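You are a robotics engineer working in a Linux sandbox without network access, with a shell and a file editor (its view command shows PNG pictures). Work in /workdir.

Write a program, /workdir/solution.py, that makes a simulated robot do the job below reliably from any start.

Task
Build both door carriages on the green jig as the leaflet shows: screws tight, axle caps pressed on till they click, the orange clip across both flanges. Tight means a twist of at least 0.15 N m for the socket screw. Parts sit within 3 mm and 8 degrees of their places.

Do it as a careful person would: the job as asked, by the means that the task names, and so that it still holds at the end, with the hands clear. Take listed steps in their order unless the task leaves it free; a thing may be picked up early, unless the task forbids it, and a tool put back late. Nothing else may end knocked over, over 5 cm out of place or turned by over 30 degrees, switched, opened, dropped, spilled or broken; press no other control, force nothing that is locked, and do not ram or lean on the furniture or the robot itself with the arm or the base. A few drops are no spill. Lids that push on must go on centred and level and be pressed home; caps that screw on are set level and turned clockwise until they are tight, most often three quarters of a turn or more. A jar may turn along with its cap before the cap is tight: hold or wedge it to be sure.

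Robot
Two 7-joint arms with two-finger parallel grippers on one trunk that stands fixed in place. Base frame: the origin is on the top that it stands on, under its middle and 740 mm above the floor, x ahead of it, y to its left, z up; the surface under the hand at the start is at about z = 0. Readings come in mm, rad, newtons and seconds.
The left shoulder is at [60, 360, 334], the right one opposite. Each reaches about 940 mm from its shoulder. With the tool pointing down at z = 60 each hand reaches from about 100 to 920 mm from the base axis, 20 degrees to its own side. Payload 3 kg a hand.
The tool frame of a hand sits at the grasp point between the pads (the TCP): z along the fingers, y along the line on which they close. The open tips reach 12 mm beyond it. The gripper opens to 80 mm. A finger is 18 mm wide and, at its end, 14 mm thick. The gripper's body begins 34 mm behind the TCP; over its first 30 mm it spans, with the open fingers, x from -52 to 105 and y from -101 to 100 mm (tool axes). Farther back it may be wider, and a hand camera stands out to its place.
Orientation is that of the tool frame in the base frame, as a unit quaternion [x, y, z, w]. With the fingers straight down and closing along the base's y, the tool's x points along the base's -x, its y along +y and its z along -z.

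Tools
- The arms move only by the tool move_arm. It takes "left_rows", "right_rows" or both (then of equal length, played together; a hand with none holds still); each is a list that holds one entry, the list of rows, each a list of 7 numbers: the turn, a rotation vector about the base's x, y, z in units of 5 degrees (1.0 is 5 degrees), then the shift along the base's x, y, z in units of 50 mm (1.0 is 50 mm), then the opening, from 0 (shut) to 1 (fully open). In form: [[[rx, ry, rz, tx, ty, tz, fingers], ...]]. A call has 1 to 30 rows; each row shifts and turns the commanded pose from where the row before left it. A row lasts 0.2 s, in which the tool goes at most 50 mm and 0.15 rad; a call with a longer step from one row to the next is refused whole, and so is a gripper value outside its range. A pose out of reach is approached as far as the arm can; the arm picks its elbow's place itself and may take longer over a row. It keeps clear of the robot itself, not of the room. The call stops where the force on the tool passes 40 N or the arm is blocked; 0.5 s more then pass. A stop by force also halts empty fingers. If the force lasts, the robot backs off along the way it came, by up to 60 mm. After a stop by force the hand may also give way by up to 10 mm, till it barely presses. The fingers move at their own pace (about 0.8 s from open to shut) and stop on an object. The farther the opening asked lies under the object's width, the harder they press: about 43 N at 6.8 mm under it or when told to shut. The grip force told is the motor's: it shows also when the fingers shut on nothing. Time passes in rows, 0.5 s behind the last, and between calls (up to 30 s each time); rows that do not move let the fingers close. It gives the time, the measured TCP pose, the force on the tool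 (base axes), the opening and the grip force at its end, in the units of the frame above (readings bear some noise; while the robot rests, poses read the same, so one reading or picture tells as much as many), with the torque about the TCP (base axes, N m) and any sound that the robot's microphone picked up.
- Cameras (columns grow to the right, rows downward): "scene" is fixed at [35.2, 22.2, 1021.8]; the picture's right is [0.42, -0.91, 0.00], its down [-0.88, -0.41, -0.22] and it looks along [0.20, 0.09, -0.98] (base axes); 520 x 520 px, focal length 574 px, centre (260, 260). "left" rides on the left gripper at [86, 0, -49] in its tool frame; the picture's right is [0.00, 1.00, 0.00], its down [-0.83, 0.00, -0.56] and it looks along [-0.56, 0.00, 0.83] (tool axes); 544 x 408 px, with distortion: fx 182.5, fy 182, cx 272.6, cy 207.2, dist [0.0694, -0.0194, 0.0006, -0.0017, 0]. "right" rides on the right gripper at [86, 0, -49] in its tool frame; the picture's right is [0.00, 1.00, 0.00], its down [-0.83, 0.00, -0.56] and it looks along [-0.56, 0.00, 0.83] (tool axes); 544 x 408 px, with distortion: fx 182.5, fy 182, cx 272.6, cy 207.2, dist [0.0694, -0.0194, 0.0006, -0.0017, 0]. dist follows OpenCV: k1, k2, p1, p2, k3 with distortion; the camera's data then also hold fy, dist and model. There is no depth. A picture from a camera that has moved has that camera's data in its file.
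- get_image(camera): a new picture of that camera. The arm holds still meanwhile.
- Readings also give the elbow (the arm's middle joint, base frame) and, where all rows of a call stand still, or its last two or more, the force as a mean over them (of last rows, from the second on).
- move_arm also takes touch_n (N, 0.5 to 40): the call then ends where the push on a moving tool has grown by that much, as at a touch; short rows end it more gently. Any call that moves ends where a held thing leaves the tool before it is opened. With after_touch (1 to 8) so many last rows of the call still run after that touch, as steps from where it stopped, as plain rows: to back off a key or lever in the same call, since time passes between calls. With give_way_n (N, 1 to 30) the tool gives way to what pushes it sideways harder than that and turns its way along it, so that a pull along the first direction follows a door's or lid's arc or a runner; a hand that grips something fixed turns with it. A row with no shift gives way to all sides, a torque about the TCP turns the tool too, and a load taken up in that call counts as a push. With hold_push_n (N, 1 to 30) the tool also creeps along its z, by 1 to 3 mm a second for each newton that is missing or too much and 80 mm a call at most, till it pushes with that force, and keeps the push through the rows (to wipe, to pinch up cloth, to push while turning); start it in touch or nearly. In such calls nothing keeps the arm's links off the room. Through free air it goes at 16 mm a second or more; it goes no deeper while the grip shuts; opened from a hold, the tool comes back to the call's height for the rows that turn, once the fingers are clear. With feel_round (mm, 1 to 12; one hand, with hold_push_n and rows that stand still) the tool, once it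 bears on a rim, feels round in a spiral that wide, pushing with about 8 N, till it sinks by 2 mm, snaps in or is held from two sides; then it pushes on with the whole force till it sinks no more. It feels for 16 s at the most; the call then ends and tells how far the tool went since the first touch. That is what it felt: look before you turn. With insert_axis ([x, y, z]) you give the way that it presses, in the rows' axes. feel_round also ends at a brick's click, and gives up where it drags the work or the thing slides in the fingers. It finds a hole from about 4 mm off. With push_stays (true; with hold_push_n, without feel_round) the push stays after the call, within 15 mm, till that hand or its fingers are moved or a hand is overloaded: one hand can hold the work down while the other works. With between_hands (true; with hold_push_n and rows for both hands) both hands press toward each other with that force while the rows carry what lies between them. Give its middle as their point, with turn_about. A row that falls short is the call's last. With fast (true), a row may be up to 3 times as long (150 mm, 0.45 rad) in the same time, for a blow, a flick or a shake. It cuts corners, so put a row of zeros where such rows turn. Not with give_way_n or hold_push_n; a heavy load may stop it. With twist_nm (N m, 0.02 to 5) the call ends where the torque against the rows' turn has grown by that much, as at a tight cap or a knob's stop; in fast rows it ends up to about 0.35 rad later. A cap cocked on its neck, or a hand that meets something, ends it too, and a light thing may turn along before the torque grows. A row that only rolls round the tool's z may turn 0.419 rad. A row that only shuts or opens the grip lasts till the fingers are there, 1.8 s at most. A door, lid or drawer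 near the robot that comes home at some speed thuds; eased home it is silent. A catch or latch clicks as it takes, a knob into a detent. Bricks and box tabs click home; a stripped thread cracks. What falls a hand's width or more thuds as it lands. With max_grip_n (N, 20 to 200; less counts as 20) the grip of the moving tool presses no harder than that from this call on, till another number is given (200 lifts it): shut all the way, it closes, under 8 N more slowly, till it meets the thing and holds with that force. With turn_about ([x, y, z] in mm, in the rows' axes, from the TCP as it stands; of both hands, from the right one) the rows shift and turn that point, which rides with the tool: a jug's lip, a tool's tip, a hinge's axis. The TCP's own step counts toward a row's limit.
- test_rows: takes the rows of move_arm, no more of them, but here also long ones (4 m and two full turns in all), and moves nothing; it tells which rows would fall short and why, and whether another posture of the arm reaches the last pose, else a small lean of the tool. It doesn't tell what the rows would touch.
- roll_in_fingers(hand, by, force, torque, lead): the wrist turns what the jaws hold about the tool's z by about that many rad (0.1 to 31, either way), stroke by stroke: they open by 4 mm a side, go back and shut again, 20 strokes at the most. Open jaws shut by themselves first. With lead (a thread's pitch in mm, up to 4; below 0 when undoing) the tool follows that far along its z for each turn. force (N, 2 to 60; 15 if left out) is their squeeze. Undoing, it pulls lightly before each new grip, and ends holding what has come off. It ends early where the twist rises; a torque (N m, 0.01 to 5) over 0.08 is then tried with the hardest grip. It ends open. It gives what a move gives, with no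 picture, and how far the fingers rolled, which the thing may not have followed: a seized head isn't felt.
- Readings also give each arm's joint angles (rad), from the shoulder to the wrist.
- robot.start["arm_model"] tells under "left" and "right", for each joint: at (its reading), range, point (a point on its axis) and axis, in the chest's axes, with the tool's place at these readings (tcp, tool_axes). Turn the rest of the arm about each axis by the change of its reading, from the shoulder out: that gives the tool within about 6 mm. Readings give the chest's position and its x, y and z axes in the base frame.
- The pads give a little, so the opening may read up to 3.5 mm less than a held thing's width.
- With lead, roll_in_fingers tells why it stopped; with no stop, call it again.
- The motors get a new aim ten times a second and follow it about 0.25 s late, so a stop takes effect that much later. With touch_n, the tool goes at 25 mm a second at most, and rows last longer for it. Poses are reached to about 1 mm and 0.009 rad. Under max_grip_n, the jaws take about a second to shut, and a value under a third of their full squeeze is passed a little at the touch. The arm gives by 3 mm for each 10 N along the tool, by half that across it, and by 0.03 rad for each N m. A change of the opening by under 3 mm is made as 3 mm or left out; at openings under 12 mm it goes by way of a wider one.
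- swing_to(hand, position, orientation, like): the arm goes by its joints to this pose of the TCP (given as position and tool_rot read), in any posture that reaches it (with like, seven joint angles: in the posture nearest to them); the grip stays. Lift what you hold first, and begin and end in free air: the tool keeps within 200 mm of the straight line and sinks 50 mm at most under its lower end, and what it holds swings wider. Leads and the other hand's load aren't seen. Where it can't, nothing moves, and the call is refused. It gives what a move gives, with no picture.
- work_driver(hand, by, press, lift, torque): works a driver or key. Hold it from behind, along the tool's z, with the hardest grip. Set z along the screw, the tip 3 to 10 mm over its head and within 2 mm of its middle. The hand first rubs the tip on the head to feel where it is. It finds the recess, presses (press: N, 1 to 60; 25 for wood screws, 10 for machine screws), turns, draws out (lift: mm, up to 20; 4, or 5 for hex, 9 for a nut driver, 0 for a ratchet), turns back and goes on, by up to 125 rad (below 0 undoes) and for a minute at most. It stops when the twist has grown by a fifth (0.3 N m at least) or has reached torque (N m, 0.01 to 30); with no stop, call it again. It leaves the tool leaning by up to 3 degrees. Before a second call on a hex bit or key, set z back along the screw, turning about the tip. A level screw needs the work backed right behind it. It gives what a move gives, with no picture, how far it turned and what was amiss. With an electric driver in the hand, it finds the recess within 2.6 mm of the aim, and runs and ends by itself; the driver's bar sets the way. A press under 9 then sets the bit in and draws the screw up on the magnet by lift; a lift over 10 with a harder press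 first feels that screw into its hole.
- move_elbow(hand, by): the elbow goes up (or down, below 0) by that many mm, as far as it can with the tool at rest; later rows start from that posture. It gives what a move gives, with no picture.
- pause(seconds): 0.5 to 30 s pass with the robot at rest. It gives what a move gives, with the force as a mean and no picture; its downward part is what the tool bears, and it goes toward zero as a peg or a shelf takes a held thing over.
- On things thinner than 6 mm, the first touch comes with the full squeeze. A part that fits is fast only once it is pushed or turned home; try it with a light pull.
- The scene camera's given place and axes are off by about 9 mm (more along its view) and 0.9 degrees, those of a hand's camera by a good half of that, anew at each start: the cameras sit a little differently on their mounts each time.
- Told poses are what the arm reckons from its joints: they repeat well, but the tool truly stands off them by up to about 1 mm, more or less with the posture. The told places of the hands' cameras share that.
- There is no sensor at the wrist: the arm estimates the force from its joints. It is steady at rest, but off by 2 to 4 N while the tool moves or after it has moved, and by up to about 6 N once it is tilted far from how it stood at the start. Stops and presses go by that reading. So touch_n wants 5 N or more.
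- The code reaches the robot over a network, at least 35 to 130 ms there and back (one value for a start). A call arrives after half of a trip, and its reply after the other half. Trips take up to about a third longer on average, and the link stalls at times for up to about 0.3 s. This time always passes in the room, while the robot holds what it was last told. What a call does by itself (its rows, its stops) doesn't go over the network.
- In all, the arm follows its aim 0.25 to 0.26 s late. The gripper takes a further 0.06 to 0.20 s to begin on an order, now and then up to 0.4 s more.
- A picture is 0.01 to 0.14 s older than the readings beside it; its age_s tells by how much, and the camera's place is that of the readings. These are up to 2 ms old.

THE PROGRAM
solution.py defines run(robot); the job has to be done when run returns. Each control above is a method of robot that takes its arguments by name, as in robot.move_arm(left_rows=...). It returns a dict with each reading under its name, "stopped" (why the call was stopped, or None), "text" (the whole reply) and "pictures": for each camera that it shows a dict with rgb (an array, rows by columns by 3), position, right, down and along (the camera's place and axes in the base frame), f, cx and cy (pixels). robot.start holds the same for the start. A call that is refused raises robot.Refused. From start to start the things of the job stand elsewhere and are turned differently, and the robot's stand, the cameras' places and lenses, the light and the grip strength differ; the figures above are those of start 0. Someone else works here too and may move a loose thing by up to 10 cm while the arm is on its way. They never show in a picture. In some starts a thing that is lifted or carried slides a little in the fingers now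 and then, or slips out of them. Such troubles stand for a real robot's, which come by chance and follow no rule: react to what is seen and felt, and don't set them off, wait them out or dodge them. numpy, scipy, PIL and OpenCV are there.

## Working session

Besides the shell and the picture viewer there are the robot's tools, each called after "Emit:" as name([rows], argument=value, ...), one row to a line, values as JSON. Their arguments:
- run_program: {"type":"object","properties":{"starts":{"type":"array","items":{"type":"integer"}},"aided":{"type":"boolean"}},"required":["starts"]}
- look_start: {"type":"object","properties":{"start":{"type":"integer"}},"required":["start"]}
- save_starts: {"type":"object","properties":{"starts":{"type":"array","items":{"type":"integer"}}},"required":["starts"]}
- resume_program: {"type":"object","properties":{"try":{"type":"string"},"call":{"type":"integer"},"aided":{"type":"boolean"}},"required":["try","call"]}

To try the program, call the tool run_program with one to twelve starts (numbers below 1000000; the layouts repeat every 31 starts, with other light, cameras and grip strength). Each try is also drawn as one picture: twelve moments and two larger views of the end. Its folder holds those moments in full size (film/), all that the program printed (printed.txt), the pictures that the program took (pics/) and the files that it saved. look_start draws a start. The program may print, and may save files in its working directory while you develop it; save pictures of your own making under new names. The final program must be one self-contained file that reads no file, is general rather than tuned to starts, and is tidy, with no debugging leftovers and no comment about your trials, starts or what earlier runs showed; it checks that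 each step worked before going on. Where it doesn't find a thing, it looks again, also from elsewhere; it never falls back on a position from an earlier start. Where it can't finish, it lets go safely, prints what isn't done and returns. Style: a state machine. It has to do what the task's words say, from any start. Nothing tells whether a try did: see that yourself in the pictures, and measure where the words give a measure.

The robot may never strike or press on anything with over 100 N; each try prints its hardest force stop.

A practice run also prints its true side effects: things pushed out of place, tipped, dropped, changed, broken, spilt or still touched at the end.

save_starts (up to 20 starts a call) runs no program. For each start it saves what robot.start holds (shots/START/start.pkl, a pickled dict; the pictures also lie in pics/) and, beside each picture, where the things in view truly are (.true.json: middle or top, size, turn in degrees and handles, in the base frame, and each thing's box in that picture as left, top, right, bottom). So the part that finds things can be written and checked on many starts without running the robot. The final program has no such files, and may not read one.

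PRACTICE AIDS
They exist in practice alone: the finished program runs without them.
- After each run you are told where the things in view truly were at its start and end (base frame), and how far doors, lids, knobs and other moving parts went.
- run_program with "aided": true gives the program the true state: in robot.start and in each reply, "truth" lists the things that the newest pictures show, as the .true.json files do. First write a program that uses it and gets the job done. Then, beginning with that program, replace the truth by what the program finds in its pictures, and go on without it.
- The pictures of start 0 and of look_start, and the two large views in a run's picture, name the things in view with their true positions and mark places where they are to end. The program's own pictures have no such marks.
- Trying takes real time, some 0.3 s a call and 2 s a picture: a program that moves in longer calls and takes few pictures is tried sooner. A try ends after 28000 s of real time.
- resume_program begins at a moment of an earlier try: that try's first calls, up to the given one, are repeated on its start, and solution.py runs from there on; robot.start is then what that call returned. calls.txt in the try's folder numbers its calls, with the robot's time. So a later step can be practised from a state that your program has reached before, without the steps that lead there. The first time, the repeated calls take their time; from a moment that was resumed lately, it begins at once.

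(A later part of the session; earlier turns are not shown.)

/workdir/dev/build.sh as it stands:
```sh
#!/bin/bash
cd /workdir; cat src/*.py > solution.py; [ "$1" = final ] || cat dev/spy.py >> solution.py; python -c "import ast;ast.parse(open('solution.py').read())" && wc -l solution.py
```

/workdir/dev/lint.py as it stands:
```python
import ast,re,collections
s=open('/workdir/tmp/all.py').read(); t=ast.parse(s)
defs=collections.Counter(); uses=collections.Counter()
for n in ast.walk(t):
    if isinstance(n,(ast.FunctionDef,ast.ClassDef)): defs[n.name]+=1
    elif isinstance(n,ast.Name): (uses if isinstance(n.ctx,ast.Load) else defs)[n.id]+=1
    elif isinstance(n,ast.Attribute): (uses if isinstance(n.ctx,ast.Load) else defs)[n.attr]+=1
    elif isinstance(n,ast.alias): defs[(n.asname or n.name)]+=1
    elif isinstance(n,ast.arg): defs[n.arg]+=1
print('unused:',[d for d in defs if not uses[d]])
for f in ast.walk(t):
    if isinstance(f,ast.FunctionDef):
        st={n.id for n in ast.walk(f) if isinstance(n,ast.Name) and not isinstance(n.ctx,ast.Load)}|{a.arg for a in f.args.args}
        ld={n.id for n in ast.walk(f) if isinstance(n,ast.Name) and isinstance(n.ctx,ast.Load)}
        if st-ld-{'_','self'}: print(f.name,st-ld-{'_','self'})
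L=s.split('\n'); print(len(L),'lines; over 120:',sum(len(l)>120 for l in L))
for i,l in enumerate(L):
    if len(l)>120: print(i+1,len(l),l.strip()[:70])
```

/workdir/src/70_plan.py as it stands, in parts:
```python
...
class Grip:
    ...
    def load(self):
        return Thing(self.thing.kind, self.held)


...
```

```bash
cd /workdir; grep -v "test .*fall short" runs/059_start57/log.txt | cut -c1-200 | sed -n 36,100p
```

```text
      #735 972.6 move_ r n=12  at [354.4, 247.9, 40.8] F[-0.3, -1.1, 0.6] op 13.6  
      #736 973.4 move_ r n=1  at [353.7, 249.6, 27.1] F[0.6, -0.9, 0.4] op 13.6  
      #737 975.1 move_ r n=6 {'touch_n': 6} at [352.1, 252.9, 15.9] F[1.3, -0.2, 0.8] op 13.6  
      #738 976.1 move_ r n=1  at [351.8, 253.0, 15.8] F[1.1, -0.1, 1.0] op 26.4  
      #739 977.5 move_ r n=4  at [356.4, 245.6, 54.7] F[0.9, 1.0, 1.3] op 26.4  
== CHOOSE cap on the right axle of the right bracket #739
      #752 test every row is in reach
  grip cap [173.4, -311.3, 5.1] right direct=False yaw 72 tilt 53 shove False astray False at [-4.0, 4.0, 16.0] w 16 op 24.0 cost 21.5 cpu 4.0
== APPROACH cap on the right axle of the right bracket #752
      #753 test every row is in reach
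      #754 987.1 move_ r n=20  at [179.8, -291.4, 47.5] F[2.5, -1.9, 0.1] op 23.6  
      #755 988.0 move_ r n=2  at [179.9, -291.1, 76.7] F[-0.2, -3.2, -0.5] op 23.6  
      #756 990.1 swing r n=0  at [180.1, -291.2, 77.8] F[0.2, -3.2, -0.1] op 23.6  
      #757 991.1 move_ r n=2  at [180.2, -291.0, 47.0] F[0.2, -1.0, 2.0] op 23.6  
      #758 test every row is in reach
      #759 look r [6]
    refit cap ['ON_TOP'] moved [-0.0, 0.0, -0.0] turn [0.0, 0.0, 0.0] sup 0.77 out 0.89 fill 1.00 -> [173.3, -311.6, 5.1] -63.1 TRUE d=[-0.3, 0.6, 0.9] yaw=84.0 tilt=0
== PICK cap on the right axle of the right bracket #759
      #760 992.3 move_ r n=2  at [178.3, -295.4, 37.7] F[0.8, -1.1, 0.1] op 23.6  
      #761 994.3 move_ r n=7 {'touch_n': 9} at [174.8, -305.7, 15.6] F[0.4, -2.2, -0.4] op 23.6  
      #762 995.3 move_ r n=1  at [174.8, -305.7, 15.6] F[0.2, -2.5, -0.6] op 14.8  
      #763 look r [7]
    refit cap ['GRIPPED'] moved [-0.3, 0.0, 0.0] turn [-0.0, -0.0, 0.0] sup 0.76 out 0.85 fill 1.00 -> [172.7, -311.4, 5.1] -63.1 TRUE d=[0.3, 0.4, 0.9] yaw=85.0 tilt=0
      #764 996.5 move_ r n=3  at [178.3, -296.6, 35.1] F[-0.2, -1.5, 0.4] op 14.8  
== STAGE cap on the right axle of the right bracket #764
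      #765 look r [8]
    refit cap ['STEADY'] moved [0.2, 0.1, 0.0] turn [0.0, 0.0, 0.0] sup 0.78 out 0.88 fill 1.00 -> [176.3, -302.3, 24.8] -63.0 TRUE d=[-0.3, 0.3, 1.2] yaw=85.0 tilt=0
    refit cap ['SLID'] moved [0.2, 0.1, 0.2] turn [0.0, 0.0, 0.0] sup 0.78 out 0.87 fill 1.00 -> [176.3, -302.3, 24.9] -63.0 TRUE d=[-0.3, 0.3, 1.1] yaw=85.0 tilt=0
      #766 1001.5 move_ r n=19  at [306.2, -214.4, 38.5] F[-0.1, -1.5, 1.2] op 14.8  
      #767 1002.2 move_ r n=1  at [300.5, -212.5, 26.3] F[-1.3, -2.3, 1.7] op 14.8  
      #768 1004.0 move_ r n=6 {'touch_n': 6} at [295.8, -211.0, 15.7] F[0.5, -1.2, 2.2] op 14.8  
      #769 1005.0 move_ r n=1  at [295.8, -210.9, 15.8] F[-0.3, -1.3, 1.1] op 28.8  
      #770 1006.4 move_ r n=4  at [313.4, -215.4, 51.2] F[1.0, -2.7, 0.3] op 28.8  
== CHOOSE cap on the right axle of the right bracket #770
  grip cap [290.0, -210.0, 5.1] right direct=True yaw 3 tilt 11 shove False astray False at [0.2, 0.7, 15.4] w 16 op 31.0 cost 3.0 cpu 0.7
== APPROACH cap on the right axle of the right bracket #770
      #771 test every row is in reach
      #772 1009.2 move_ r n=8  at [295.8, -209.7, 70.2] F[-0.3, -0.7, 0.5] op 31.6  
      #773 test every row is in reach
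      #774 look r [9]
    refit cap ['ON_TOP'] moved [-0.0, 0.0, 0.0] turn [-0.0, -0.0, 0.0] sup 0.74 out 0.87 fill 1.00 -> [290.6, -210.3, 5.1] -72.0 TRUE d=[0.4, 0.3, 0.9] yaw=-2.0 tilt=0
== PICK cap on the right axle of the right bracket #774
      #775 1010.7 move_ r n=3  at [293.5, -209.5, 38.6] F[-0.7, -0.9, 0.3] op 31.6  
      #776 1012.4 move_ r n=6 {'touch_n': 9} at [291.4, -209.3, 15.0] F[0.5, -0.2, 0.4] op 31.6  
      #777 1013.6 move_ r n=1  at [291.4, -209.3, 14.9] F[0.4, -0.2, 0.5] op 15.2  
      #778 look r [10]
    refit cap ['GRIPPED'] moved [-0.0, -0.2, 0.0] turn [0.0, -0.0, 0.0] sup 0.66 out 0.81 fill 0.96 -> [290.5, -210.1, 5.1] -72.0 TRUE d=[0.5, 0.1, 0.9] yaw=-2.0 tilt=0
      #779 1014.9 move_ r n=3  at [293.4, -208.6, 37.5] F[0.6, -1.0, -0.4] op 15.2  
== CARRY cap on the right axle of the right bracket #779
      #780 1019.5 move_ r n=19  at [281.7, -81.7, 72.9] F[1.5, -2.9, 1.1] op 15.2  
      #781 look r [11]
    refit cap ['STEADY'] moved [-0.0, -0.0, -0.0] turn [-0.0, -0.0, 0.0] sup 0.58 out 0.88 fill 1.00 -> [281.7, -83.0, 63.1] 14.7 TRUE d=[0.3, 0.0, 0.9] yaw=85.0 tilt=0
    refit cap ['SLID'] moved [-0.1, 0.0, -0.1] turn [-0.0, -0.0, 0.0] sup 0.58 out 0.88 fill 1.00 -> [281.7, -83.0, 63.0] 14.7 TRUE d=[0.3, -0.0, 1.0] yaw=85.0 tilt=0
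    refit bracket ['SETTLED'] moved [-0.2, 0.1, -0.0] turn [0.0, 0.0, -0.2] sup 0.64 out 0.69 fill 0.93 -> [266.5, -45.6, 31.0] -90.3 TRUE d=[-0.5, 0.6, -0.0] yaw=-90.0 tilt=0
      #782 1020.5 move_ r n=2  at [281.9, -81.8, 62.9] F[1.5, -1.3, -0.1] op 15.2  
== FIT cap on the right axle of the right bracket #782
      #783 look r [12]
    refit cap ['STEADY'] moved [-0.1, -0.0, -0.0] turn [-0.0, -0.0, -0.0] sup 0.63 out 0.89 fill 1.00 -> [281.8, -82.9, 52.8] 14.7 TRUE d=[0.2, -0.1, 1.2] yaw=85.0 tilt=0
    refit cap ['SLID'] moved [-0.1, 0.0, -0.1] turn [-0.0, -0.0, -0.0] sup 0.63 out 0.89 fill 1.00 -> [281.8, -82.9, 52.8] 14.7 TRUE d=[0.2, -0.1, 1.2] yaw=85.0 tilt=0
    refit bracket ['SETTLED'] moved [-0.1, -0.0, -0.0] turn [0.0, 0.0, 0.1] sup 0.68 out 0.62 fill 0.95 -> [266.4, -45.6, 31.0] -90.2 TRUE d=[-0.4, 0.6, -0.0] yaw=-90.0 tilt=0
      #784 1021.6 move_ r n=2  at [281.5, -80.5, 62.6] F[0.9, -0.2, -1.0] op 15.2  
      #785 1022.6 move_ r n=2  at [281.9, -81.6, 62.7] F[1.0, -0.4, -1.0] op 15.2  
      #786 1024.4 move_ r n=6 {'touch_n': 7.0} at [282.1, -81.6, 52.6] F[1.1, -1.5, 0.9] op 15.2  
      #787 1026.8 move_ r n=3 {'hold_push_n': 25, 'feel_round': 4} at [281.6, -81.7, 51.4] F[0.7, -1.3, 1.8] op 15.2  ['the right tool went since the first touch: [-0.4, -0.1, -1.0]', 'heard: snap', '
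      #788 1028.2 move_ r n=1  at [281.6, -81.6, 51.4] F[1.7, -0.4, 0.3] op 22.0  
```

```bash
cd /workdir; rm -rf tmp/src_v9; cp -r src tmp/src_v9; cat src/*.py > tmp/all.py; python dev/lint.py; dev/build.sh; python -c "print([(s,s%31) for s in (336,367,398,310,314,315,321,323,324,332,337,333)])"
```

```text
unused: ['run', '__init__', 'survey', 'choose', 'inspect', 'approach', 'pick', 'press', 'check', 'tighten', 'review', 'finish', '_']
edges {'eye'}
2501 lines; over 120: 0
2593 solution.py
[(336, 26), (367, 26), (398, 26), (310, 0), (314, 4), (315, 5), (321, 11), (323, 13), (324, 14), (332, 22), (337, 27), (333, 23)]
```

Emit:
run_program(starts=[336,367,398,310,314,315,321,323,324,332,337,333], aided=true)

```text
start 336: the program ran to its end; ended at 1038 s after 802 calls; force stops 0; side effects: none; picture: runs/060_start336/film.png
truly, at the start (base frame, mm): roller bracket middle [410.0, 195.0, 13.0], turned -165.0 degrees; anti-jump block middle [419.0, -59.0, 11.0], turned -120.0 degrees; door wheel middle [472.0, 419.0, 6.0], turned -108.0 degrees; roller bracket middle [316.0, 384.0, 13.0], turned 54.0 degrees; anti-jump block middle [339.0, -214.0, 11.0], turned -10.0 degrees; door wheel middle [468.0, 333.0, 6.0], turned -37.0 degrees; door wheel middle [344.0, 568.0, 6.0], turned -104.0 degrees; socket screw middle [293.0, -58.0, 24.0], turned -86.0 degrees; axle cap middle [270.0, -172.0, 6.0], turned -26.0 degrees; socket screw middle [368.0, -443.0, 5.0], turned -74.0 degrees; axle cap middle [173.0, -311.0, 6.0], turned 84.0 degrees; leaflet middle [592.0, 6.0, 133.0], turned -91.0 degrees; leaflet middle [881.0, 30.0, 133.0], turned 90.0 degrees
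truly, at the end (base frame, mm): roller bracket middle [266.0, 105.0, 31.0], turned -90.0 degrees; anti-jump block middle [274.0, 105.0, 33.0], turned -89.0 degrees; door wheel middle [282.0, -82.0, 30.0], turned 123.0 degrees; door wheel middle [283.0, -8.0, 30.0], turned -168.0 degrees; roller bracket middle [267.0, -45.0, 31.0], turned -90.0 degrees; anti-jump block middle [274.0, -45.0, 33.0], turned -90.0 degrees; door wheel middle [282.0, 69.0, 30.0], turned -68.0 degrees; door wheel middle [282.0, 143.0, 30.0], turned 135.0 degrees; pair clip middle [235.0, 28.0, 42.0], turned 90.0 degrees; socket screw middle [260.0, 105.0, 31.0], turned -4.0 degrees; axle cap middle [282.0, -82.0, 43.0], turned 143.0 degrees; axle cap middle [282.0, 69.0, 43.0], turned -13.0 degrees; socket screw middle [260.0, -45.0, 31.0], turned -35.0 degrees; axle cap middle [282.0, -8.0, 43.0], turned 70.0 degrees; axle cap middle [282.0, 143.0, 43.0], turned 48.0 degrees; hex key middle [275.0, -435.0, 54.0], turned -79.0 degrees
Both carriages are built.
clock 1038 real 2194 cpu 67 calls 801 stage 7 search 0 inspect 0 shove 0 approach 22

start 367: the program ran to its end; ended at 1081 s after 816 calls; force stops 0; side effects: none; picture: runs/060_start367/film.png
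truly, at the start (base frame, mm): roller bracket middle [410.0, 195.0, 13.0], turned -165.0 degrees; anti-jump block middle [419.0, -59.0, 11.0], turned -120.0 degrees; door wheel middle [472.0, 419.0, 6.0], turned -108.0 degrees; roller bracket middle [316.0, 384.0, 13.0], turned 54.0 degrees; anti-jump block middle [339.0, -214.0, 11.0], turned -10.0 degrees; door wheel middle [468.0, 333.0, 6.0], turned -37.0 degrees; door wheel middle [344.0, 568.0, 6.0], turned -104.0 degrees; pair clip middle [81.0, 11.0, 9.0], turned 74.0 degrees; socket screw middle [293.0, -58.0, 24.0], turned -86.0 degrees; axle cap middle [131.0, 10.0, 6.0], turned 134.0 degrees; axle cap middle [270.0, -172.0, 6.0], turned -26.0 degrees; axle cap middle [173.0, -311.0, 6.0], turned 84.0 degrees; axle cap middle [143.0, -67.0, 6.0], turned 92.0 degrees; leaflet middle [592.0, 6.0, 133.0], turned -91.0 degrees; leaflet middle [881.0, 30.0, 133.0], turned 90.0 degrees
truly, at the end (base frame, mm): roller bracket middle [267.0, 105.0, 31.0], turned -90.0 degrees; anti-jump block middle [274.0, 104.0, 33.0], turned -90.0 degrees; door wheel middle [281.0, -82.0, 30.0], turned 118.0 degrees; door wheel middle [282.0, 68.0, 30.0], turned -78.0 degrees; roller bracket middle [266.0, -45.0, 31.0], turned -90.0 degrees; anti-jump block middle [273.0, -45.0, 33.0], turned -90.0 degrees; door wheel middle [281.0, -8.0, 30.0], turned -111.0 degrees; door wheel middle [283.0, 142.0, 30.0], turned 135.0 degrees; pair clip middle [235.0, 29.0, 42.0], turned 89.0 degrees; socket screw middle [260.0, 105.0, 31.0], turned -12.0 degrees; axle cap middle [282.0, -82.0, 43.0], turned 112.0 degrees; axle cap middle [282.0, 68.0, 43.0], turned -13.0 degrees; socket screw middle [260.0, -45.0, 31.0], turned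 -41.0 degrees; axle cap middle [282.0, -8.0, 43.0], turned 130.0 degrees; axle cap middle [282.0, 142.0, 43.0], turned 47.0 degrees; hex key middle [275.0, -435.0, 54.0], turned -79.0 degrees
Both carriages are built.
clock 1081 real 2379 cpu 87 calls 816 stage 7 search 1 inspect 3 shove 0 approach 24
#573 PICK wheel: the fingers did not close on the wheel
#744 PICK cap: the fingers did not close on the cap

start 398: the program ran to its end; ended at 1239 s after 913 calls; force stops 0; side effects: none; picture: runs/060_start398/film.png
truly, at the start (base frame, mm): roller bracket middle [410.0, 195.0, 13.0], turned -165.0 degrees; anti-jump block middle [419.0, -59.0, 11.0], turned -120.0 degrees; door wheel middle [472.0, 419.0, 6.0], turned -108.0 degrees; roller bracket middle [316.0, 384.0, 13.0], turned 54.0 degrees; anti-jump block middle [339.0, -214.0, 11.0], turned -10.0 degrees; door wheel middle [468.0, 333.0, 6.0], turned -37.0 degrees; door wheel middle [344.0, 568.0, 6.0], turned -104.0 degrees; pair clip middle [81.0, 11.0, 9.0], turned 74.0 degrees; socket screw middle [368.0, -443.0, 5.0], turned -74.0 degrees; leaflet middle [592.0, 6.0, 133.0], turned -91.0 degrees; leaflet middle [881.0, 30.0, 133.0], turned 90.0 degrees
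truly, at the end (base frame, mm): roller bracket middle [266.0, 105.0, 31.0], turned -90.0 degrees; anti-jump block middle [273.0, 105.0, 33.0], turned -90.0 degrees; door wheel middle [283.0, -81.0, 30.0], turned 76.0 degrees; door wheel middle [282.0, 68.0, 30.0], turned -138.0 degrees; roller bracket middle [266.0, -45.0, 31.0], turned -89.0 degrees; anti-jump block middle [274.0, -45.0, 33.0], turned -90.0 degrees; door wheel middle [282.0, -7.0, 30.0], turned -97.0 degrees; door wheel middle [282.0, 143.0, 30.0], turned 134.0 degrees; pair clip middle [235.0, 30.0, 42.0], turned 89.0 degrees; axle cap middle [282.0, -7.0, 43.0], turned -13.0 degrees; socket screw middle [260.0, -45.0, 31.0], turned -28.0 degrees; axle cap middle [282.0, -81.0, 43.0], turned 53.0 degrees; hex key middle [275.0, -435.0, 54.0], turned -79.0 degrees; screw holder middle [266.0, -386.0, 16.0], turned -79.0 degrees
Both carriages are built.
clock 1239 real 2648 cpu 89 calls 913 stage 8 search 0 inspect 2 shove 0 approach 26
#104 PICK bracket: the fingers met something on their way to the cap
#722 APPROACH wheel: the wheel is not where it was

start 310: the program ran to its end; ended at 1110 s after 820 calls; force stops 1, the hardest at 40 N; side effects: none; picture: runs/060_start310/film.png
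truly, at the start (base frame, mm): roller bracket middle [404.0, 149.0, 13.0], turned 7.0 degrees; anti-jump block middle [440.0, 8.0, 11.0], turned -119.0 degrees; door wheel middle [171.0, 408.0, 6.0], turned -71.0 degrees; roller bracket middle [483.0, 411.0, 13.0], turned -24.0 degrees; anti-jump block middle [259.0, -195.0, 11.0], turned 147.0 degrees; door wheel middle [323.0, 513.0, 6.0], turned -16.0 degrees; door wheel middle [185.0, 267.0, 6.0], turned 18.0 degrees; pair clip middle [112.0, -17.0, 9.0], turned 62.0 degrees; socket screw middle [398.0, -57.0, 5.0], turned -107.0 degrees; axle cap middle [18.0, -170.0, 6.0], turned -62.0 degrees; axle cap middle [89.0, -105.0, 6.0], turned 14.0 degrees; socket screw middle [336.0, -25.0, 5.0], turned -139.0 degrees; axle cap middle [351.0, -168.0, 6.0], turned 144.0 degrees; axle cap middle [356.0, -90.0, 6.0], turned -47.0 degrees; leaflet middle [601.0, 89.0, 133.0], turned -90.0 degrees; leaflet middle [881.0, 80.0, 133.0], turned 90.0 degrees
truly, at the end (base frame, mm): roller bracket middle [267.0, 155.0, 31.0], turned -90.0 degrees; anti-jump block middle [274.0, 154.0, 33.0], turned -90.0 degrees; door wheel middle [282.0, 43.0, 30.0], turned 15.0 degrees; door wheel middle [283.0, 192.0, 30.0], turned 54.0 degrees; roller bracket middle [267.0, 5.0, 31.0], turned -90.0 degrees; anti-jump block middle [274.0, 6.0, 33.0], turned -89.0 degrees; door wheel middle [282.0, 117.0, 30.0], turned -137.0 degrees; door wheel middle [283.0, -31.0, 30.0], turned 53.0 degrees; pair clip middle [235.0, 80.0, 42.0], turned -90.0 degrees; socket screw middle [260.0, 155.0, 31.0], turned -35.0 degrees; axle cap middle [282.0, -31.0, 43.0], turned -40.0 degrees; axle cap middle [282.0, 43.0, 43.0], turned -61.0 degrees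; socket screw middle [260.0, 5.0, 31.0], turned -33.0 degrees; axle cap middle [282.0, 192.0, 43.0], turned 171.0 degrees; axle cap middle [282.0, 118.0, 43.0], turned -32.0 degrees
Both carriages are built.
clock 1110 real 2292 cpu 55 calls 820 stage 5 search 0 inspect 1 shove 0 approach 21
#76 APPROACH bracket: the wheel is not where it was

start 314: the program ran to its end; ended at 955 s after 709 calls; force stops 0; side effects: none; picture: runs/060_start314/film.png
truly, at the start (base frame, mm): roller bracket middle [435.0, 501.0, 13.0], turned -108.0 degrees; anti-jump block middle [369.0, -321.0, 11.0], turned 136.0 degrees; door wheel middle [313.0, 556.0, 6.0], turned -153.0 degrees; door wheel middle [143.0, 260.0, 6.0], turned 4.0 degrees; roller bracket middle [321.0, 376.0, 13.0], turned -108.0 degrees; anti-jump block middle [449.0, 99.0, 11.0], turned -10.0 degrees; door wheel middle [414.0, 225.0, 6.0], turned -171.0 degrees; door wheel middle [498.0, 328.0, 6.0], turned -114.0 degrees; pair clip middle [390.0, -213.0, 9.0], turned 120.0 degrees; socket screw middle [211.0, -270.0, 5.0], turned -112.0 degrees; axle cap middle [500.0, 48.0, 6.0], turned -179.0 degrees; axle cap middle [171.0, -159.0, 6.0], turned 67.0 degrees; socket screw middle [272.0, -393.0, 5.0], turned -45.0 degrees; axle cap middle [284.0, -314.0, 6.0], turned 73.0 degrees; axle cap middle [180.0, -7.0, 6.0], turned 16.0 degrees; leaflet middle [643.0, 86.0, 133.0], turned -92.0 degrees
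truly, at the end (base frame, mm): roller bracket middle [316.0, 155.0, 31.0], turned -90.0 degrees; anti-jump block middle [324.0, 6.0, 33.0], turned -90.0 degrees; door wheel middle [332.0, 117.0, 30.0], turned -170.0 degrees; door wheel middle [332.0, -32.0, 30.0], turned -15.0 degrees; roller bracket middle [317.0, 5.0, 31.0], turned -90.0 degrees; anti-jump block middle [324.0, 154.0, 33.0], turned -90.0 degrees; door wheel middle [332.0, 191.0, 30.0], turned -142.0 degrees; door wheel middle [332.0, 42.0, 30.0], turned -162.0 degrees; pair clip middle [285.0, 79.0, 42.0], turned 90.0 degrees; socket screw middle [310.0, 5.0, 31.0], turned -44.0 degrees; axle cap middle [332.0, 117.0, 43.0], turned -104.0 degrees; axle cap middle [332.0, 42.0, 43.0], turned 52.0 degrees; socket screw middle [310.0, 155.0, 31.0], turned -11.0 degrees; axle cap middle [332.0, -32.0, 43.0], turned 73.0 degrees; axle cap middle [332.0, 191.0, 43.0], turned -30.0 degrees
Both carriages are built.
clock 955 real 2026 cpu 46 calls 709 stage 3 search 2 inspect 2 shove 0 approach 20
#107 CARRY bracket: the part left the fingers
#492 CARRY wheel: the part left the fingers

start 315: the program ran to its end; ended at 1000 s after 712 calls; force stops 0; side effects: none; picture: runs/060_start315/film.png
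truly, at the start (base frame, mm): roller bracket middle [488.0, 327.0, 13.0], turned -96.0 degrees; anti-jump block middle [479.0, -226.0, 11.0], turned 127.0 degrees; door wheel middle [179.0, 177.0, 6.0], turned 69.0 degrees; door wheel middle [516.0, 437.0, 6.0], turned -33.0 degrees; roller bracket middle [241.0, 344.0, 13.0], turned 43.0 degrees; anti-jump block middle [151.0, -155.0, 11.0], turned -94.0 degrees; door wheel middle [313.0, 237.0, 6.0], turned 135.0 degrees; door wheel middle [439.0, 162.0, 6.0], turned -28.0 degrees; pair clip middle [453.0, 10.0, 9.0], turned -17.0 degrees; socket screw middle [178.0, -108.0, 5.0], turned -71.0 degrees; axle cap middle [272.0, -229.0, 6.0], turned -74.0 degrees; axle cap middle [123.0, -228.0, 6.0], turned 164.0 degrees; socket screw middle [238.0, -301.0, 6.0], turned 146.0 degrees; axle cap middle [151.0, -35.0, 6.0], turned 149.0 degrees; axle cap middle [185.0, -375.0, 6.0], turned -7.0 degrees; leaflet middle [623.0, 29.0, 133.0], turned -93.0 degrees
truly, at the end (base frame, mm): roller bracket middle [317.0, 105.0, 31.0], turned -90.0 degrees; anti-jump block middle [324.0, -45.0, 33.0], turned -90.0 degrees; door wheel middle [333.0, -82.0, 30.0], turned 84.0 degrees; door wheel middle [332.0, 68.0, 30.0], turned -77.0 degrees; roller bracket middle [317.0, -45.0, 31.0], turned -90.0 degrees; anti-jump block middle [324.0, 104.0, 33.0], turned -90.0 degrees; door wheel middle [332.0, -8.0, 30.0], turned 106.0 degrees; door wheel middle [332.0, 142.0, 30.0], turned 32.0 degrees; pair clip middle [285.0, 30.0, 42.0], turned -90.0 degrees; socket screw middle [310.0, 105.0, 31.0], turned -40.0 degrees; axle cap middle [332.0, -8.0, 43.0], turned -90.0 degrees; axle cap middle [332.0, -82.0, 43.0], turned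 43.0 degrees; socket screw middle [310.0, -45.0, 31.0], turned -12.0 degrees; axle cap middle [332.0, 68.0, 43.0], turned 74.0 degrees; axle cap middle [332.0, 142.0, 43.0], turned 132.0 degrees; hex key middle [385.0, -361.0, 54.0], turned -97.0 degrees
Both carriages are built.
clock 1000 real 2176 cpu 46 calls 712 stage 5 search 0 inspect 0 shove 0 approach 20

start 321: the program ran to its end; ended at 1030 s after 725 calls; force stops 0; side effects: none; picture: runs/060_start321/film.png
truly, at the start (base frame, mm): roller bracket middle [173.0, 68.0, 13.0], turned -106.0 degrees; anti-jump block middle [444.0, -165.0, 11.0], turned 7.0 degrees; door wheel middle [196.0, 418.0, 6.0], turned 163.0 degrees; door wheel middle [511.0, 335.0, 6.0], turned -10.0 degrees; roller bracket middle [424.0, 190.0, 13.0], turned -149.0 degrees; anti-jump block middle [216.0, -486.0, 11.0], turned 63.0 degrees; door wheel middle [413.0, -69.0, 6.0], turned 4.0 degrees; door wheel middle [182.0, 200.0, 6.0], turned 168.0 degrees; pair clip middle [419.0, -271.0, 9.0], turned -179.0 degrees; socket screw middle [405.0, -378.0, 5.0], turned -23.0 degrees; axle cap middle [119.0, -261.0, 6.0], turned 113.0 degrees; axle cap middle [255.0, -317.0, 6.0], turned 162.0 degrees; socket screw middle [371.0, -330.0, 5.0], turned -72.0 degrees; axle cap middle [228.0, -201.0, 6.0], turned -46.0 degrees; axle cap middle [310.0, -323.0, 6.0], turned 61.0 degrees; leaflet middle [617.0, -74.0, 133.0], turned -88.0 degrees
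truly, at the end (base frame, mm): roller bracket middle [316.0, -195.0, 31.0], turned -90.0 degrees; anti-jump block middle [323.0, -45.0, 33.0], turned -89.0 degrees; door wheel middle [332.0, -232.0, 30.0], turned 74.0 degrees; door wheel middle [331.0, -82.0, 30.0], turned -74.0 degrees; roller bracket middle [316.0, -45.0, 31.0], turned -90.0 degrees; anti-jump block middle [323.0, -195.0, 33.0], turned -89.0 degrees; door wheel middle [332.0, -8.0, 30.0], turned -117.0 degrees; door wheel middle [332.0, -158.0, 30.0], turned 168.0 degrees; pair clip middle [284.0, -121.0, 42.0], turned -90.0 degrees; socket screw middle [310.0, -195.0, 31.0], turned -37.0 degrees; axle cap middle [332.0, -8.0, 43.0], turned -149.0 degrees; axle cap middle [332.0, -232.0, 43.0], turned -52.0 degrees; socket screw middle [310.0, -45.0, 31.0], turned -38.0 degrees; axle cap middle [332.0, -82.0, 43.0], turned -122.0 degrees; axle cap middle [332.0, -158.0, 43.0], turned -149.0 degrees; hex key middle [483.0, -488.0, 54.0], turned -74.0 degrees
Both carriages are built.
clock 1030 real 2207 cpu 62 calls 725 stage 7 search 0 inspect 0 shove 0 approach 22

start 323: the program ran to its end; ended at 1079 s after 717 calls; force stops 0; side effects: none; picture: runs/060_start323/film.png
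truly, at the start (base frame, mm): roller bracket middle [157.0, 93.0, 13.0], turned 168.0 degrees; anti-jump block middle [453.0, -268.0, 11.0], turned 84.0 degrees; door wheel middle [190.0, 277.0, 6.0], turned -109.0 degrees; door wheel middle [335.0, 308.0, 6.0], turned -171.0 degrees; roller bracket middle [459.0, 8.0, 13.0], turned 16.0 degrees; anti-jump block middle [446.0, -175.0, 11.0], turned 172.0 degrees; door wheel middle [242.0, 351.0, 6.0], turned -169.0 degrees; door wheel middle [323.0, 374.0, 6.0], turned -158.0 degrees; pair clip middle [201.0, -121.0, 9.0], turned 115.0 degrees; socket screw middle [194.0, -250.0, 5.0], turned -57.0 degrees; axle cap middle [134.0, -436.0, 6.0], turned -58.0 degrees; axle cap middle [308.0, -490.0, 6.0], turned -19.0 degrees; socket screw middle [225.0, -294.0, 6.0], turned 34.0 degrees; axle cap middle [400.0, -66.0, 6.0], turned 96.0 degrees; leaflet middle [645.0, 34.0, 133.0], turned -91.0 degrees; hex key middle [347.0, -357.0, 54.0], turned -95.0 degrees
truly, at the end (base frame, mm): door wheel middle [332.0, -133.0, 30.0], turned -42.0 degrees; door wheel middle [332.0, -59.0, 30.0], turned 178.0 degrees; screw holder middle [352.0, -307.0, 16.0], turned -95.0 degrees
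Both carriages are built.
clock 1079 real 2143 cpu 62 calls 717 stage 5 search 0 inspect 1 shove 0 approach 21
#76 APPROACH bracket: the screw is not where it was

start 324: the program ran to its end; ended at 1260 s after 902 calls; force stops 1, the hardest at 40 N; side effects: none; picture: runs/060_start324/film.png
truly, at the start (base frame, mm): roller bracket middle [458.0, 136.0, 13.0], turned 109.0 degrees; anti-jump block middle [609.0, -177.0, 11.0], turned 134.0 degrees; door wheel middle [430.0, 315.0, 6.0], turned -57.0 degrees; door wheel middle [283.0, 399.0, 6.0], turned -134.0 degrees; roller bracket middle [207.0, 485.0, 13.0], turned -14.0 degrees; anti-jump block middle [350.0, -154.0, 11.0], turned -74.0 degrees; door wheel middle [424.0, 429.0, 6.0], turned 40.0 degrees; door wheel middle [119.0, 255.0, 6.0], turned 6.0 degrees; pair clip middle [217.0, -70.0, 9.0], turned 68.0 degrees; socket screw middle [223.0, -297.0, 5.0], turned -126.0 degrees; axle cap middle [343.0, -208.0, 6.0], turned 8.0 degrees; axle cap middle [150.0, -271.0, 6.0], turned 84.0 degrees; socket screw middle [317.0, 115.0, 24.0], turned 84.0 degrees; axle cap middle [504.0, -27.0, 6.0], turned -90.0 degrees; leaflet middle [641.0, 111.0, 133.0], turned -91.0 degrees; leaflet middle [931.0, 80.0, 133.0], turned 90.0 degrees
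truly, at the end (base frame, mm): roller bracket middle [316.0, 155.0, 31.0], turned -90.0 degrees; anti-jump block middle [324.0, 5.0, 33.0], turned -91.0 degrees; door wheel middle [332.0, 118.0, 30.0], turned -74.0 degrees; door wheel middle [332.0, -32.0, 30.0], turned -132.0 degrees; roller bracket middle [317.0, 5.0, 31.0], turned -90.0 degrees; anti-jump block middle [323.0, 155.0, 33.0], turned -90.0 degrees; door wheel middle [333.0, 42.0, 30.0], turned -65.0 degrees; door wheel middle [332.0, 192.0, 30.0], turned -160.0 degrees; pair clip middle [285.0, 81.0, 42.0], turned 91.0 degrees; socket screw middle [310.0, 5.0, 31.0], turned -4.0 degrees; axle cap middle [332.0, 118.0, 43.0], turned 22.0 degrees; axle cap middle [332.0, 192.0, 43.0], turned 41.0 degrees; socket screw middle [310.0, 155.0, 31.0], turned -51.0 degrees; axle cap middle [332.0, 42.0, 43.0], turned 180.0 degrees; axle cap middle [332.0, -32.0, 43.0], turned -130.0 degrees; hex key middle [362.0, -365.0, 54.0], turned -108.0 degrees
Both carriages are built.
clock 1259 real 2476 cpu 85 calls 902 stage 12 search 3 inspect 5 shove 0 approach 29
#86 STAGE bracket: the part left the fingers
#297 CARRY block: the part left the fingers
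#732 CARRY wheel: the part left the fingers

start 332: the program ran to its end; ended at 1025 s after 726 calls; force stops 0; side effects: none; picture: runs/060_start332/film.png
truly, at the start (base frame, mm): anti-jump block middle [428.0, -205.0, 11.0], turned -179.0 degrees; door wheel middle [411.0, 383.0, 6.0], turned -28.0 degrees; door wheel middle [281.0, 225.0, 6.0], turned 114.0 degrees; roller bracket middle [308.0, 116.0, 13.0], turned 17.0 degrees; anti-jump block middle [206.0, -216.0, 11.0], turned -33.0 degrees; door wheel middle [280.0, 294.0, 6.0], turned -39.0 degrees; pair clip middle [330.0, -599.0, 9.0], turned -54.0 degrees; socket screw middle [248.0, -526.0, 6.0], turned -85.0 degrees; axle cap middle [266.0, -364.0, 6.0], turned 119.0 degrees; axle cap middle [372.0, -335.0, 6.0], turned -68.0 degrees; socket screw middle [300.0, -262.0, 24.0], turned -42.0 degrees; axle cap middle [426.0, -357.0, 6.0], turned 38.0 degrees; axle cap middle [213.0, -332.0, 6.0], turned -154.0 degrees; hex key middle [421.0, -545.0, 54.0], turned -93.0 degrees; screw holder middle [423.0, -495.0, 16.0], turned -93.0 degrees; leaflet middle [603.0, -61.0, 133.0], turned -79.0 degrees
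truly, at the end (base frame, mm): roller bracket middle [317.0, -195.0, 31.0], turned -90.0 degrees; anti-jump block middle [324.0, -46.0, 33.0], turned -90.0 degrees; door wheel middle [332.0, -8.0, 30.0], turned 148.0 degrees; door wheel middle [332.0, -83.0, 30.0], turned 130.0 degrees; roller bracket middle [317.0, -45.0, 31.0], turned -90.0 degrees; anti-jump block middle [324.0, -195.0, 33.0], turned -90.0 degrees; door wheel middle [332.0, -158.0, 30.0], turned -161.0 degrees; door wheel middle [332.0, -233.0, 30.0], turned -167.0 degrees; pair clip middle [285.0, -121.0, 42.0], turned -90.0 degrees; socket screw middle [310.0, -195.0, 31.0], turned -13.0 degrees; axle cap middle [332.0, -158.0, 43.0], turned -166.0 degrees; axle cap middle [332.0, -8.0, 43.0], turned -98.0 degrees; socket screw middle [310.0, -45.0, 31.0], turned -11.0 degrees; axle cap middle [332.0, -82.0, 43.0], turned 81.0 degrees; axle cap middle [332.0, -232.0, 43.0], turned -20.0 degrees; hex key middle [421.0, -545.0, 54.0], turned -93.0 degrees
Both carriages are built.
clock 1025 real 2301 cpu 52 calls 726 stage 6 search 0 inspect 1 shove 0 approach 22
#690 APPROACH clip: the clip is not where it was

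start 337: the program ran to its end; ended at 1131 s after 832 calls; force stops 0; side effects: none; picture: runs/060_start337/film.png
truly, at the start (base frame, mm): roller bracket middle [197.0, -30.0, 13.0], turned 74.0 degrees; anti-jump block middle [230.0, -176.0, 11.0], turned -38.0 degrees; door wheel middle [564.0, 460.0, 6.0], turned 172.0 degrees; door wheel middle [364.0, 387.0, 6.0], turned -32.0 degrees; roller bracket middle [379.0, 229.0, 13.0], turned -68.0 degrees; anti-jump block middle [468.0, -55.0, 11.0], turned 157.0 degrees; door wheel middle [276.0, 222.0, 6.0], turned 107.0 degrees; door wheel middle [218.0, 398.0, 6.0], turned 180.0 degrees; pair clip middle [514.0, -367.0, 9.0], turned -100.0 degrees; socket screw middle [292.0, -334.0, 5.0], turned 105.0 degrees; axle cap middle [232.0, -318.0, 6.0], turned -63.0 degrees; socket screw middle [400.0, -66.0, 5.0], turned 35.0 degrees; axle cap middle [171.0, -386.0, 6.0], turned -23.0 degrees; leaflet middle [623.0, 119.0, 133.0], turned -89.0 degrees; hex key middle [409.0, -375.0, 54.0], turned -92.0 degrees; screw holder middle [410.0, -325.0, 16.0], turned -92.0 degrees
truly, at the end (base frame, mm): roller bracket middle [316.0, -95.0, 31.0], turned -90.0 degrees; anti-jump block middle [323.0, 55.0, 33.0], turned -89.0 degrees; door wheel middle [332.0, -57.0, 30.0], turned 92.0 degrees; door wheel middle [332.0, 19.0, 30.0], turned -121.0 degrees; roller bracket middle [316.0, 55.0, 31.0], turned -90.0 degrees; anti-jump block middle [324.0, -95.0, 33.0], turned -90.0 degrees; door wheel middle [332.0, 93.0, 30.0], turned 122.0 degrees; door wheel middle [332.0, -132.0, 30.0], turned -105.0 degrees; pair clip middle [285.0, -19.0, 42.0], turned -90.0 degrees; socket screw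 middle [310.0, -95.0, 31.0], turned -40.0 degrees; axle cap middle [332.0, 19.0, 43.0], turned 75.0 degrees; axle cap middle [332.0, -132.0, 43.0], turned -138.0 degrees; socket screw middle [310.0, 55.0, 31.0], turned -8.0 degrees; axle cap middle [332.0, -58.0, 43.0], turned 128.0 degrees; axle cap middle [332.0, 93.0, 43.0], turned 130.0 degrees; hex key middle [409.0, -375.0, 54.0], turned -92.0 degrees
Both carriages are built.
clock 1131 real 2437 cpu 67 calls 832 stage 8 search 2 inspect 3 shove 0 approach 27
#546 CARRY wheel: the part left the fingers
#634 CARRY cap: the part left the fingers
#639 CHECK cap: the cap on the left axle of the left bracket does not sit in its place

start 333: the program ran to its end; ended at 1036 s after 730 calls; force stops 1, the hardest at 40 N; side effects: none; picture: runs/060_start333/film.png
truly, at the start (base frame, mm): roller bracket middle [277.0, 154.0, 13.0], turned -49.0 degrees; anti-jump block middle [542.0, -312.0, 11.0], turned 163.0 degrees; door wheel middle [99.0, -54.0, 6.0], turned 78.0 degrees; door wheel middle [400.0, 95.0, 6.0], turned -103.0 degrees; roller bracket middle [376.0, 284.0, 13.0], turned -173.0 degrees; anti-jump block middle [439.0, -210.0, 11.0], turned 0.0 degrees; door wheel middle [136.0, 173.0, 6.0], turned 77.0 degrees; door wheel middle [225.0, 264.0, 6.0], turned -129.0 degrees; socket screw middle [334.0, -378.0, 6.0], turned 146.0 degrees; axle cap middle [420.0, -310.0, 6.0], turned 79.0 degrees; axle cap middle [548.0, -384.0, 6.0], turned -77.0 degrees; axle cap middle [319.0, -473.0, 6.0], turned 163.0 degrees; leaflet middle [611.0, -36.0, 133.0], turned -93.0 degrees; hex key middle [394.0, -569.0, 54.0], turned -85.0 degrees; screw holder middle [390.0, -519.0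, 16.0], turned -85.0 degrees
truly, at the end (base frame, mm): roller bracket middle [316.0, -45.0, 31.0], turned -90.0 degrees; anti-jump block middle [324.0, -44.0, 33.0], turned -89.0 degrees; door wheel middle [333.0, -232.0, 30.0], turned 173.0 degrees; door wheel middle [332.0, -7.0, 30.0], turned 123.0 degrees; roller bracket middle [317.0, -195.0, 31.0], turned -90.0 degrees; anti-jump block middle [323.0, -194.0, 33.0], turned -90.0 degrees; door wheel middle [332.0, -82.0, 30.0], turned 77.0 degrees; door wheel middle [332.0, -158.0, 30.0], turned -143.0 degrees; pair clip middle [285.0, -119.0, 42.0], turned -90.0 degrees; socket screw middle [310.0, -195.0, 31.0], turned -7.0 degrees; axle cap middle [332.0, -231.0, 43.0], turned 71.0 degrees; axle cap middle [332.0, -157.0, 43.0], turned -91.0 degrees; hex key middle [394.0, -569.0, 54.0], turned -85.0 degrees; screw holder middle [390.0, -519.0, 16.0], turned -85.0 degrees
Both carriages are built.
clock 1036 real 2099 cpu 52 calls 730 stage 6 search 0 inspect 0 shove 0 approach 21
```

```bash
cd /workdir; cat > tmp/ver.py <<'E'
import sys,pickle,glob,numpy as np
from collections import Counter
Z={'roller bracket':31,'anti-jump block':33,'door wheel':30,'axle cap':43,'pair clip':42,'socket screw':31}
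for d in sorted(glob.glob(f'runs/{sys.argv[1]}*')):
    rec=pickle.load(open(d+'/rec.pkl','rb'))['rec']; seen={}
    k=max(i for i,r in enumerate(rec) if r['state']=='FIT')
    for r in rec[k+1:]:
        for t in r['truth']:
            if t['name'] in Z: seen[(t['name'],round(t['centre'][1]/18))]=t
    c=Counter(n for (n,_),t in seen.items() if abs(t['centre'][2]-Z[n])<=1); bad=[(t['name'],t['centre']) for (n,_),t in seen.items() if abs(t['centre'][2]-Z[n])>1]
    print(d,dict(c),bad)
E
python tmp/ver.py 060; for s in 336 367 398; do echo == $s; grep -n "grip cap \[17\|grip clip\|TROUBLE" runs/060_start$s/log.txt | cut -c1-170; grep -c "test .*fall short" runs/060_start$s/log.txt; done
```

```text
runs/060_start310 {'roller bracket': 2, 'anti-jump block': 2, 'door wheel': 4, 'pair clip': 1, 'socket screw': 2, 'axle cap': 4} []
runs/060_start314 {'roller bracket': 2, 'anti-jump block': 2, 'door wheel': 4, 'pair clip': 1, 'socket screw': 2, 'axle cap': 4} []
runs/060_start315 {'roller bracket': 2, 'anti-jump block': 2, 'door wheel': 4, 'pair clip': 1, 'socket screw': 2, 'axle cap': 4} []
runs/060_start321 {'roller bracket': 2, 'anti-jump block': 2, 'door wheel': 4, 'pair clip': 1, 'socket screw': 2, 'axle cap': 4} []
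runs/060_start323 {'roller bracket': 2, 'anti-jump block': 2, 'door wheel': 4, 'pair clip': 1, 'socket screw': 2, 'axle cap': 4} []
runs/060_start324 {'roller bracket': 2, 'anti-jump block': 2, 'door wheel': 4, 'pair clip': 1, 'socket screw': 2, 'axle cap': 4} []
runs/060_start332 {'roller bracket': 2, 'anti-jump block': 2, 'door wheel': 4, 'pair clip': 1, 'socket screw': 2, 'axle cap': 4} []
runs/060_start333 {'roller bracket': 2, 'anti-jump block': 2, 'door wheel': 4, 'pair clip': 1, 'axle cap': 4, 'socket screw': 2} []
runs/060_start336 {'roller bracket': 2, 'anti-jump block': 2, 'door wheel': 4, 'pair clip': 1, 'socket screw': 2, 'axle cap': 4} []
runs/060_start337 {'roller bracket': 2, 'anti-jump block': 2, 'door wheel': 4, 'pair clip': 1, 'socket screw': 2, 'axle cap': 4} []
runs/060_start367 {'roller bracket': 2, 'anti-jump block': 2, 'door wheel': 4, 'pair clip': 1, 'socket screw': 2, 'axle cap': 4} []
runs/060_start398 {'roller bracket': 2, 'anti-jump block': 2, 'door wheel': 4, 'pair clip': 1, 'socket screw': 2, 'axle cap': 4} []
== 336
115:  grip cap [173.6, -310.9, 5.1] left direct=False yaw -165 tilt -25 shove False astray False at [-1.8, 28.5, 16.5] w 16 op 80.0 cost 30.4 cpu 5.0
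176:  grip clip [81.7, 11.7, 8.8] right direct=False yaw -106 tilt -25 shove False astray False at [44.7, -9.0, 16.5] w 14 op 40.0 cost 22.2 cpu 13.6
1075:  grip clip [130.0, 110.3, 8.8] right direct=True yaw -120 tilt -11 shove False astray False at [0.8, -0.0, 16.0] w 14 op 29.0 cost 4.0 cpu 0.1
68
== 367
100:  grip cap [173.3, -311.1, 5.1] left direct=False yaw -150 tilt -25 shove False astray False at [3.0, 12.1, 16.5] w 16 op 42.0 cost 27.5 cpu 4.9
161:  grip clip [81.6, 11.1, 8.8] right direct=False yaw -106 tilt -25 shove False astray False at [44.7, -9.0, 16.5] w 14 op 40.0 cost 22.5 cpu 13.0
757:  !! TROUBLE the fingers did not close on the wheel
1042:  !! TROUBLE the fingers did not close on the cap
1119:  grip clip [128.9, 108.4, 8.8] left direct=True yaw -121 tilt 11 shove False astray False at [-15.8, 0.0, 16.0] w 14 op 29.0 cost 6.7 cpu 0.1
58
== 398
99:  grip cap [172.5, -310.1, 5.1] left direct=False yaw -150 tilt -25 shove False astray False at [3.0, 12.1, 16.5] w 16 op 42.0 cost 27.5 cpu 5.0
112:  !! TROUBLE the fingers met something on their way to the cap
161:  grip clip [80.7, 11.2, 8.9] right direct=False yaw -106 tilt -25 shove False astray False at [44.7, -9.0, 16.5] w 14 op 40.0 cost 22.5 cpu 14.6
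284:  grip cap [172.8, -310.4, 5.1] left direct=False yaw -157 tilt -25 shove False astray False at [-29.3, 1.1, 16.5] w 16 op 80.0 cost 47.0 cpu 5.0
958:  !! TROUBLE the wheel is not where it was
1205:  grip clip [134.6, 120.7, 8.8] right direct=True yaw -120 tilt 11 shove False astray False at [-0.8, 0.0, 16.0] w 14 op 29.0 cost 6.2 cpu 0.1
1218:  grip clip [128.2, 108.5, 8.8] right direct=True yaw -120 tilt -11 shove False astray False at [0.8, -0.0, 16.0] w 14 op 29.0 cost 3.1 cpu 0.2
89
```

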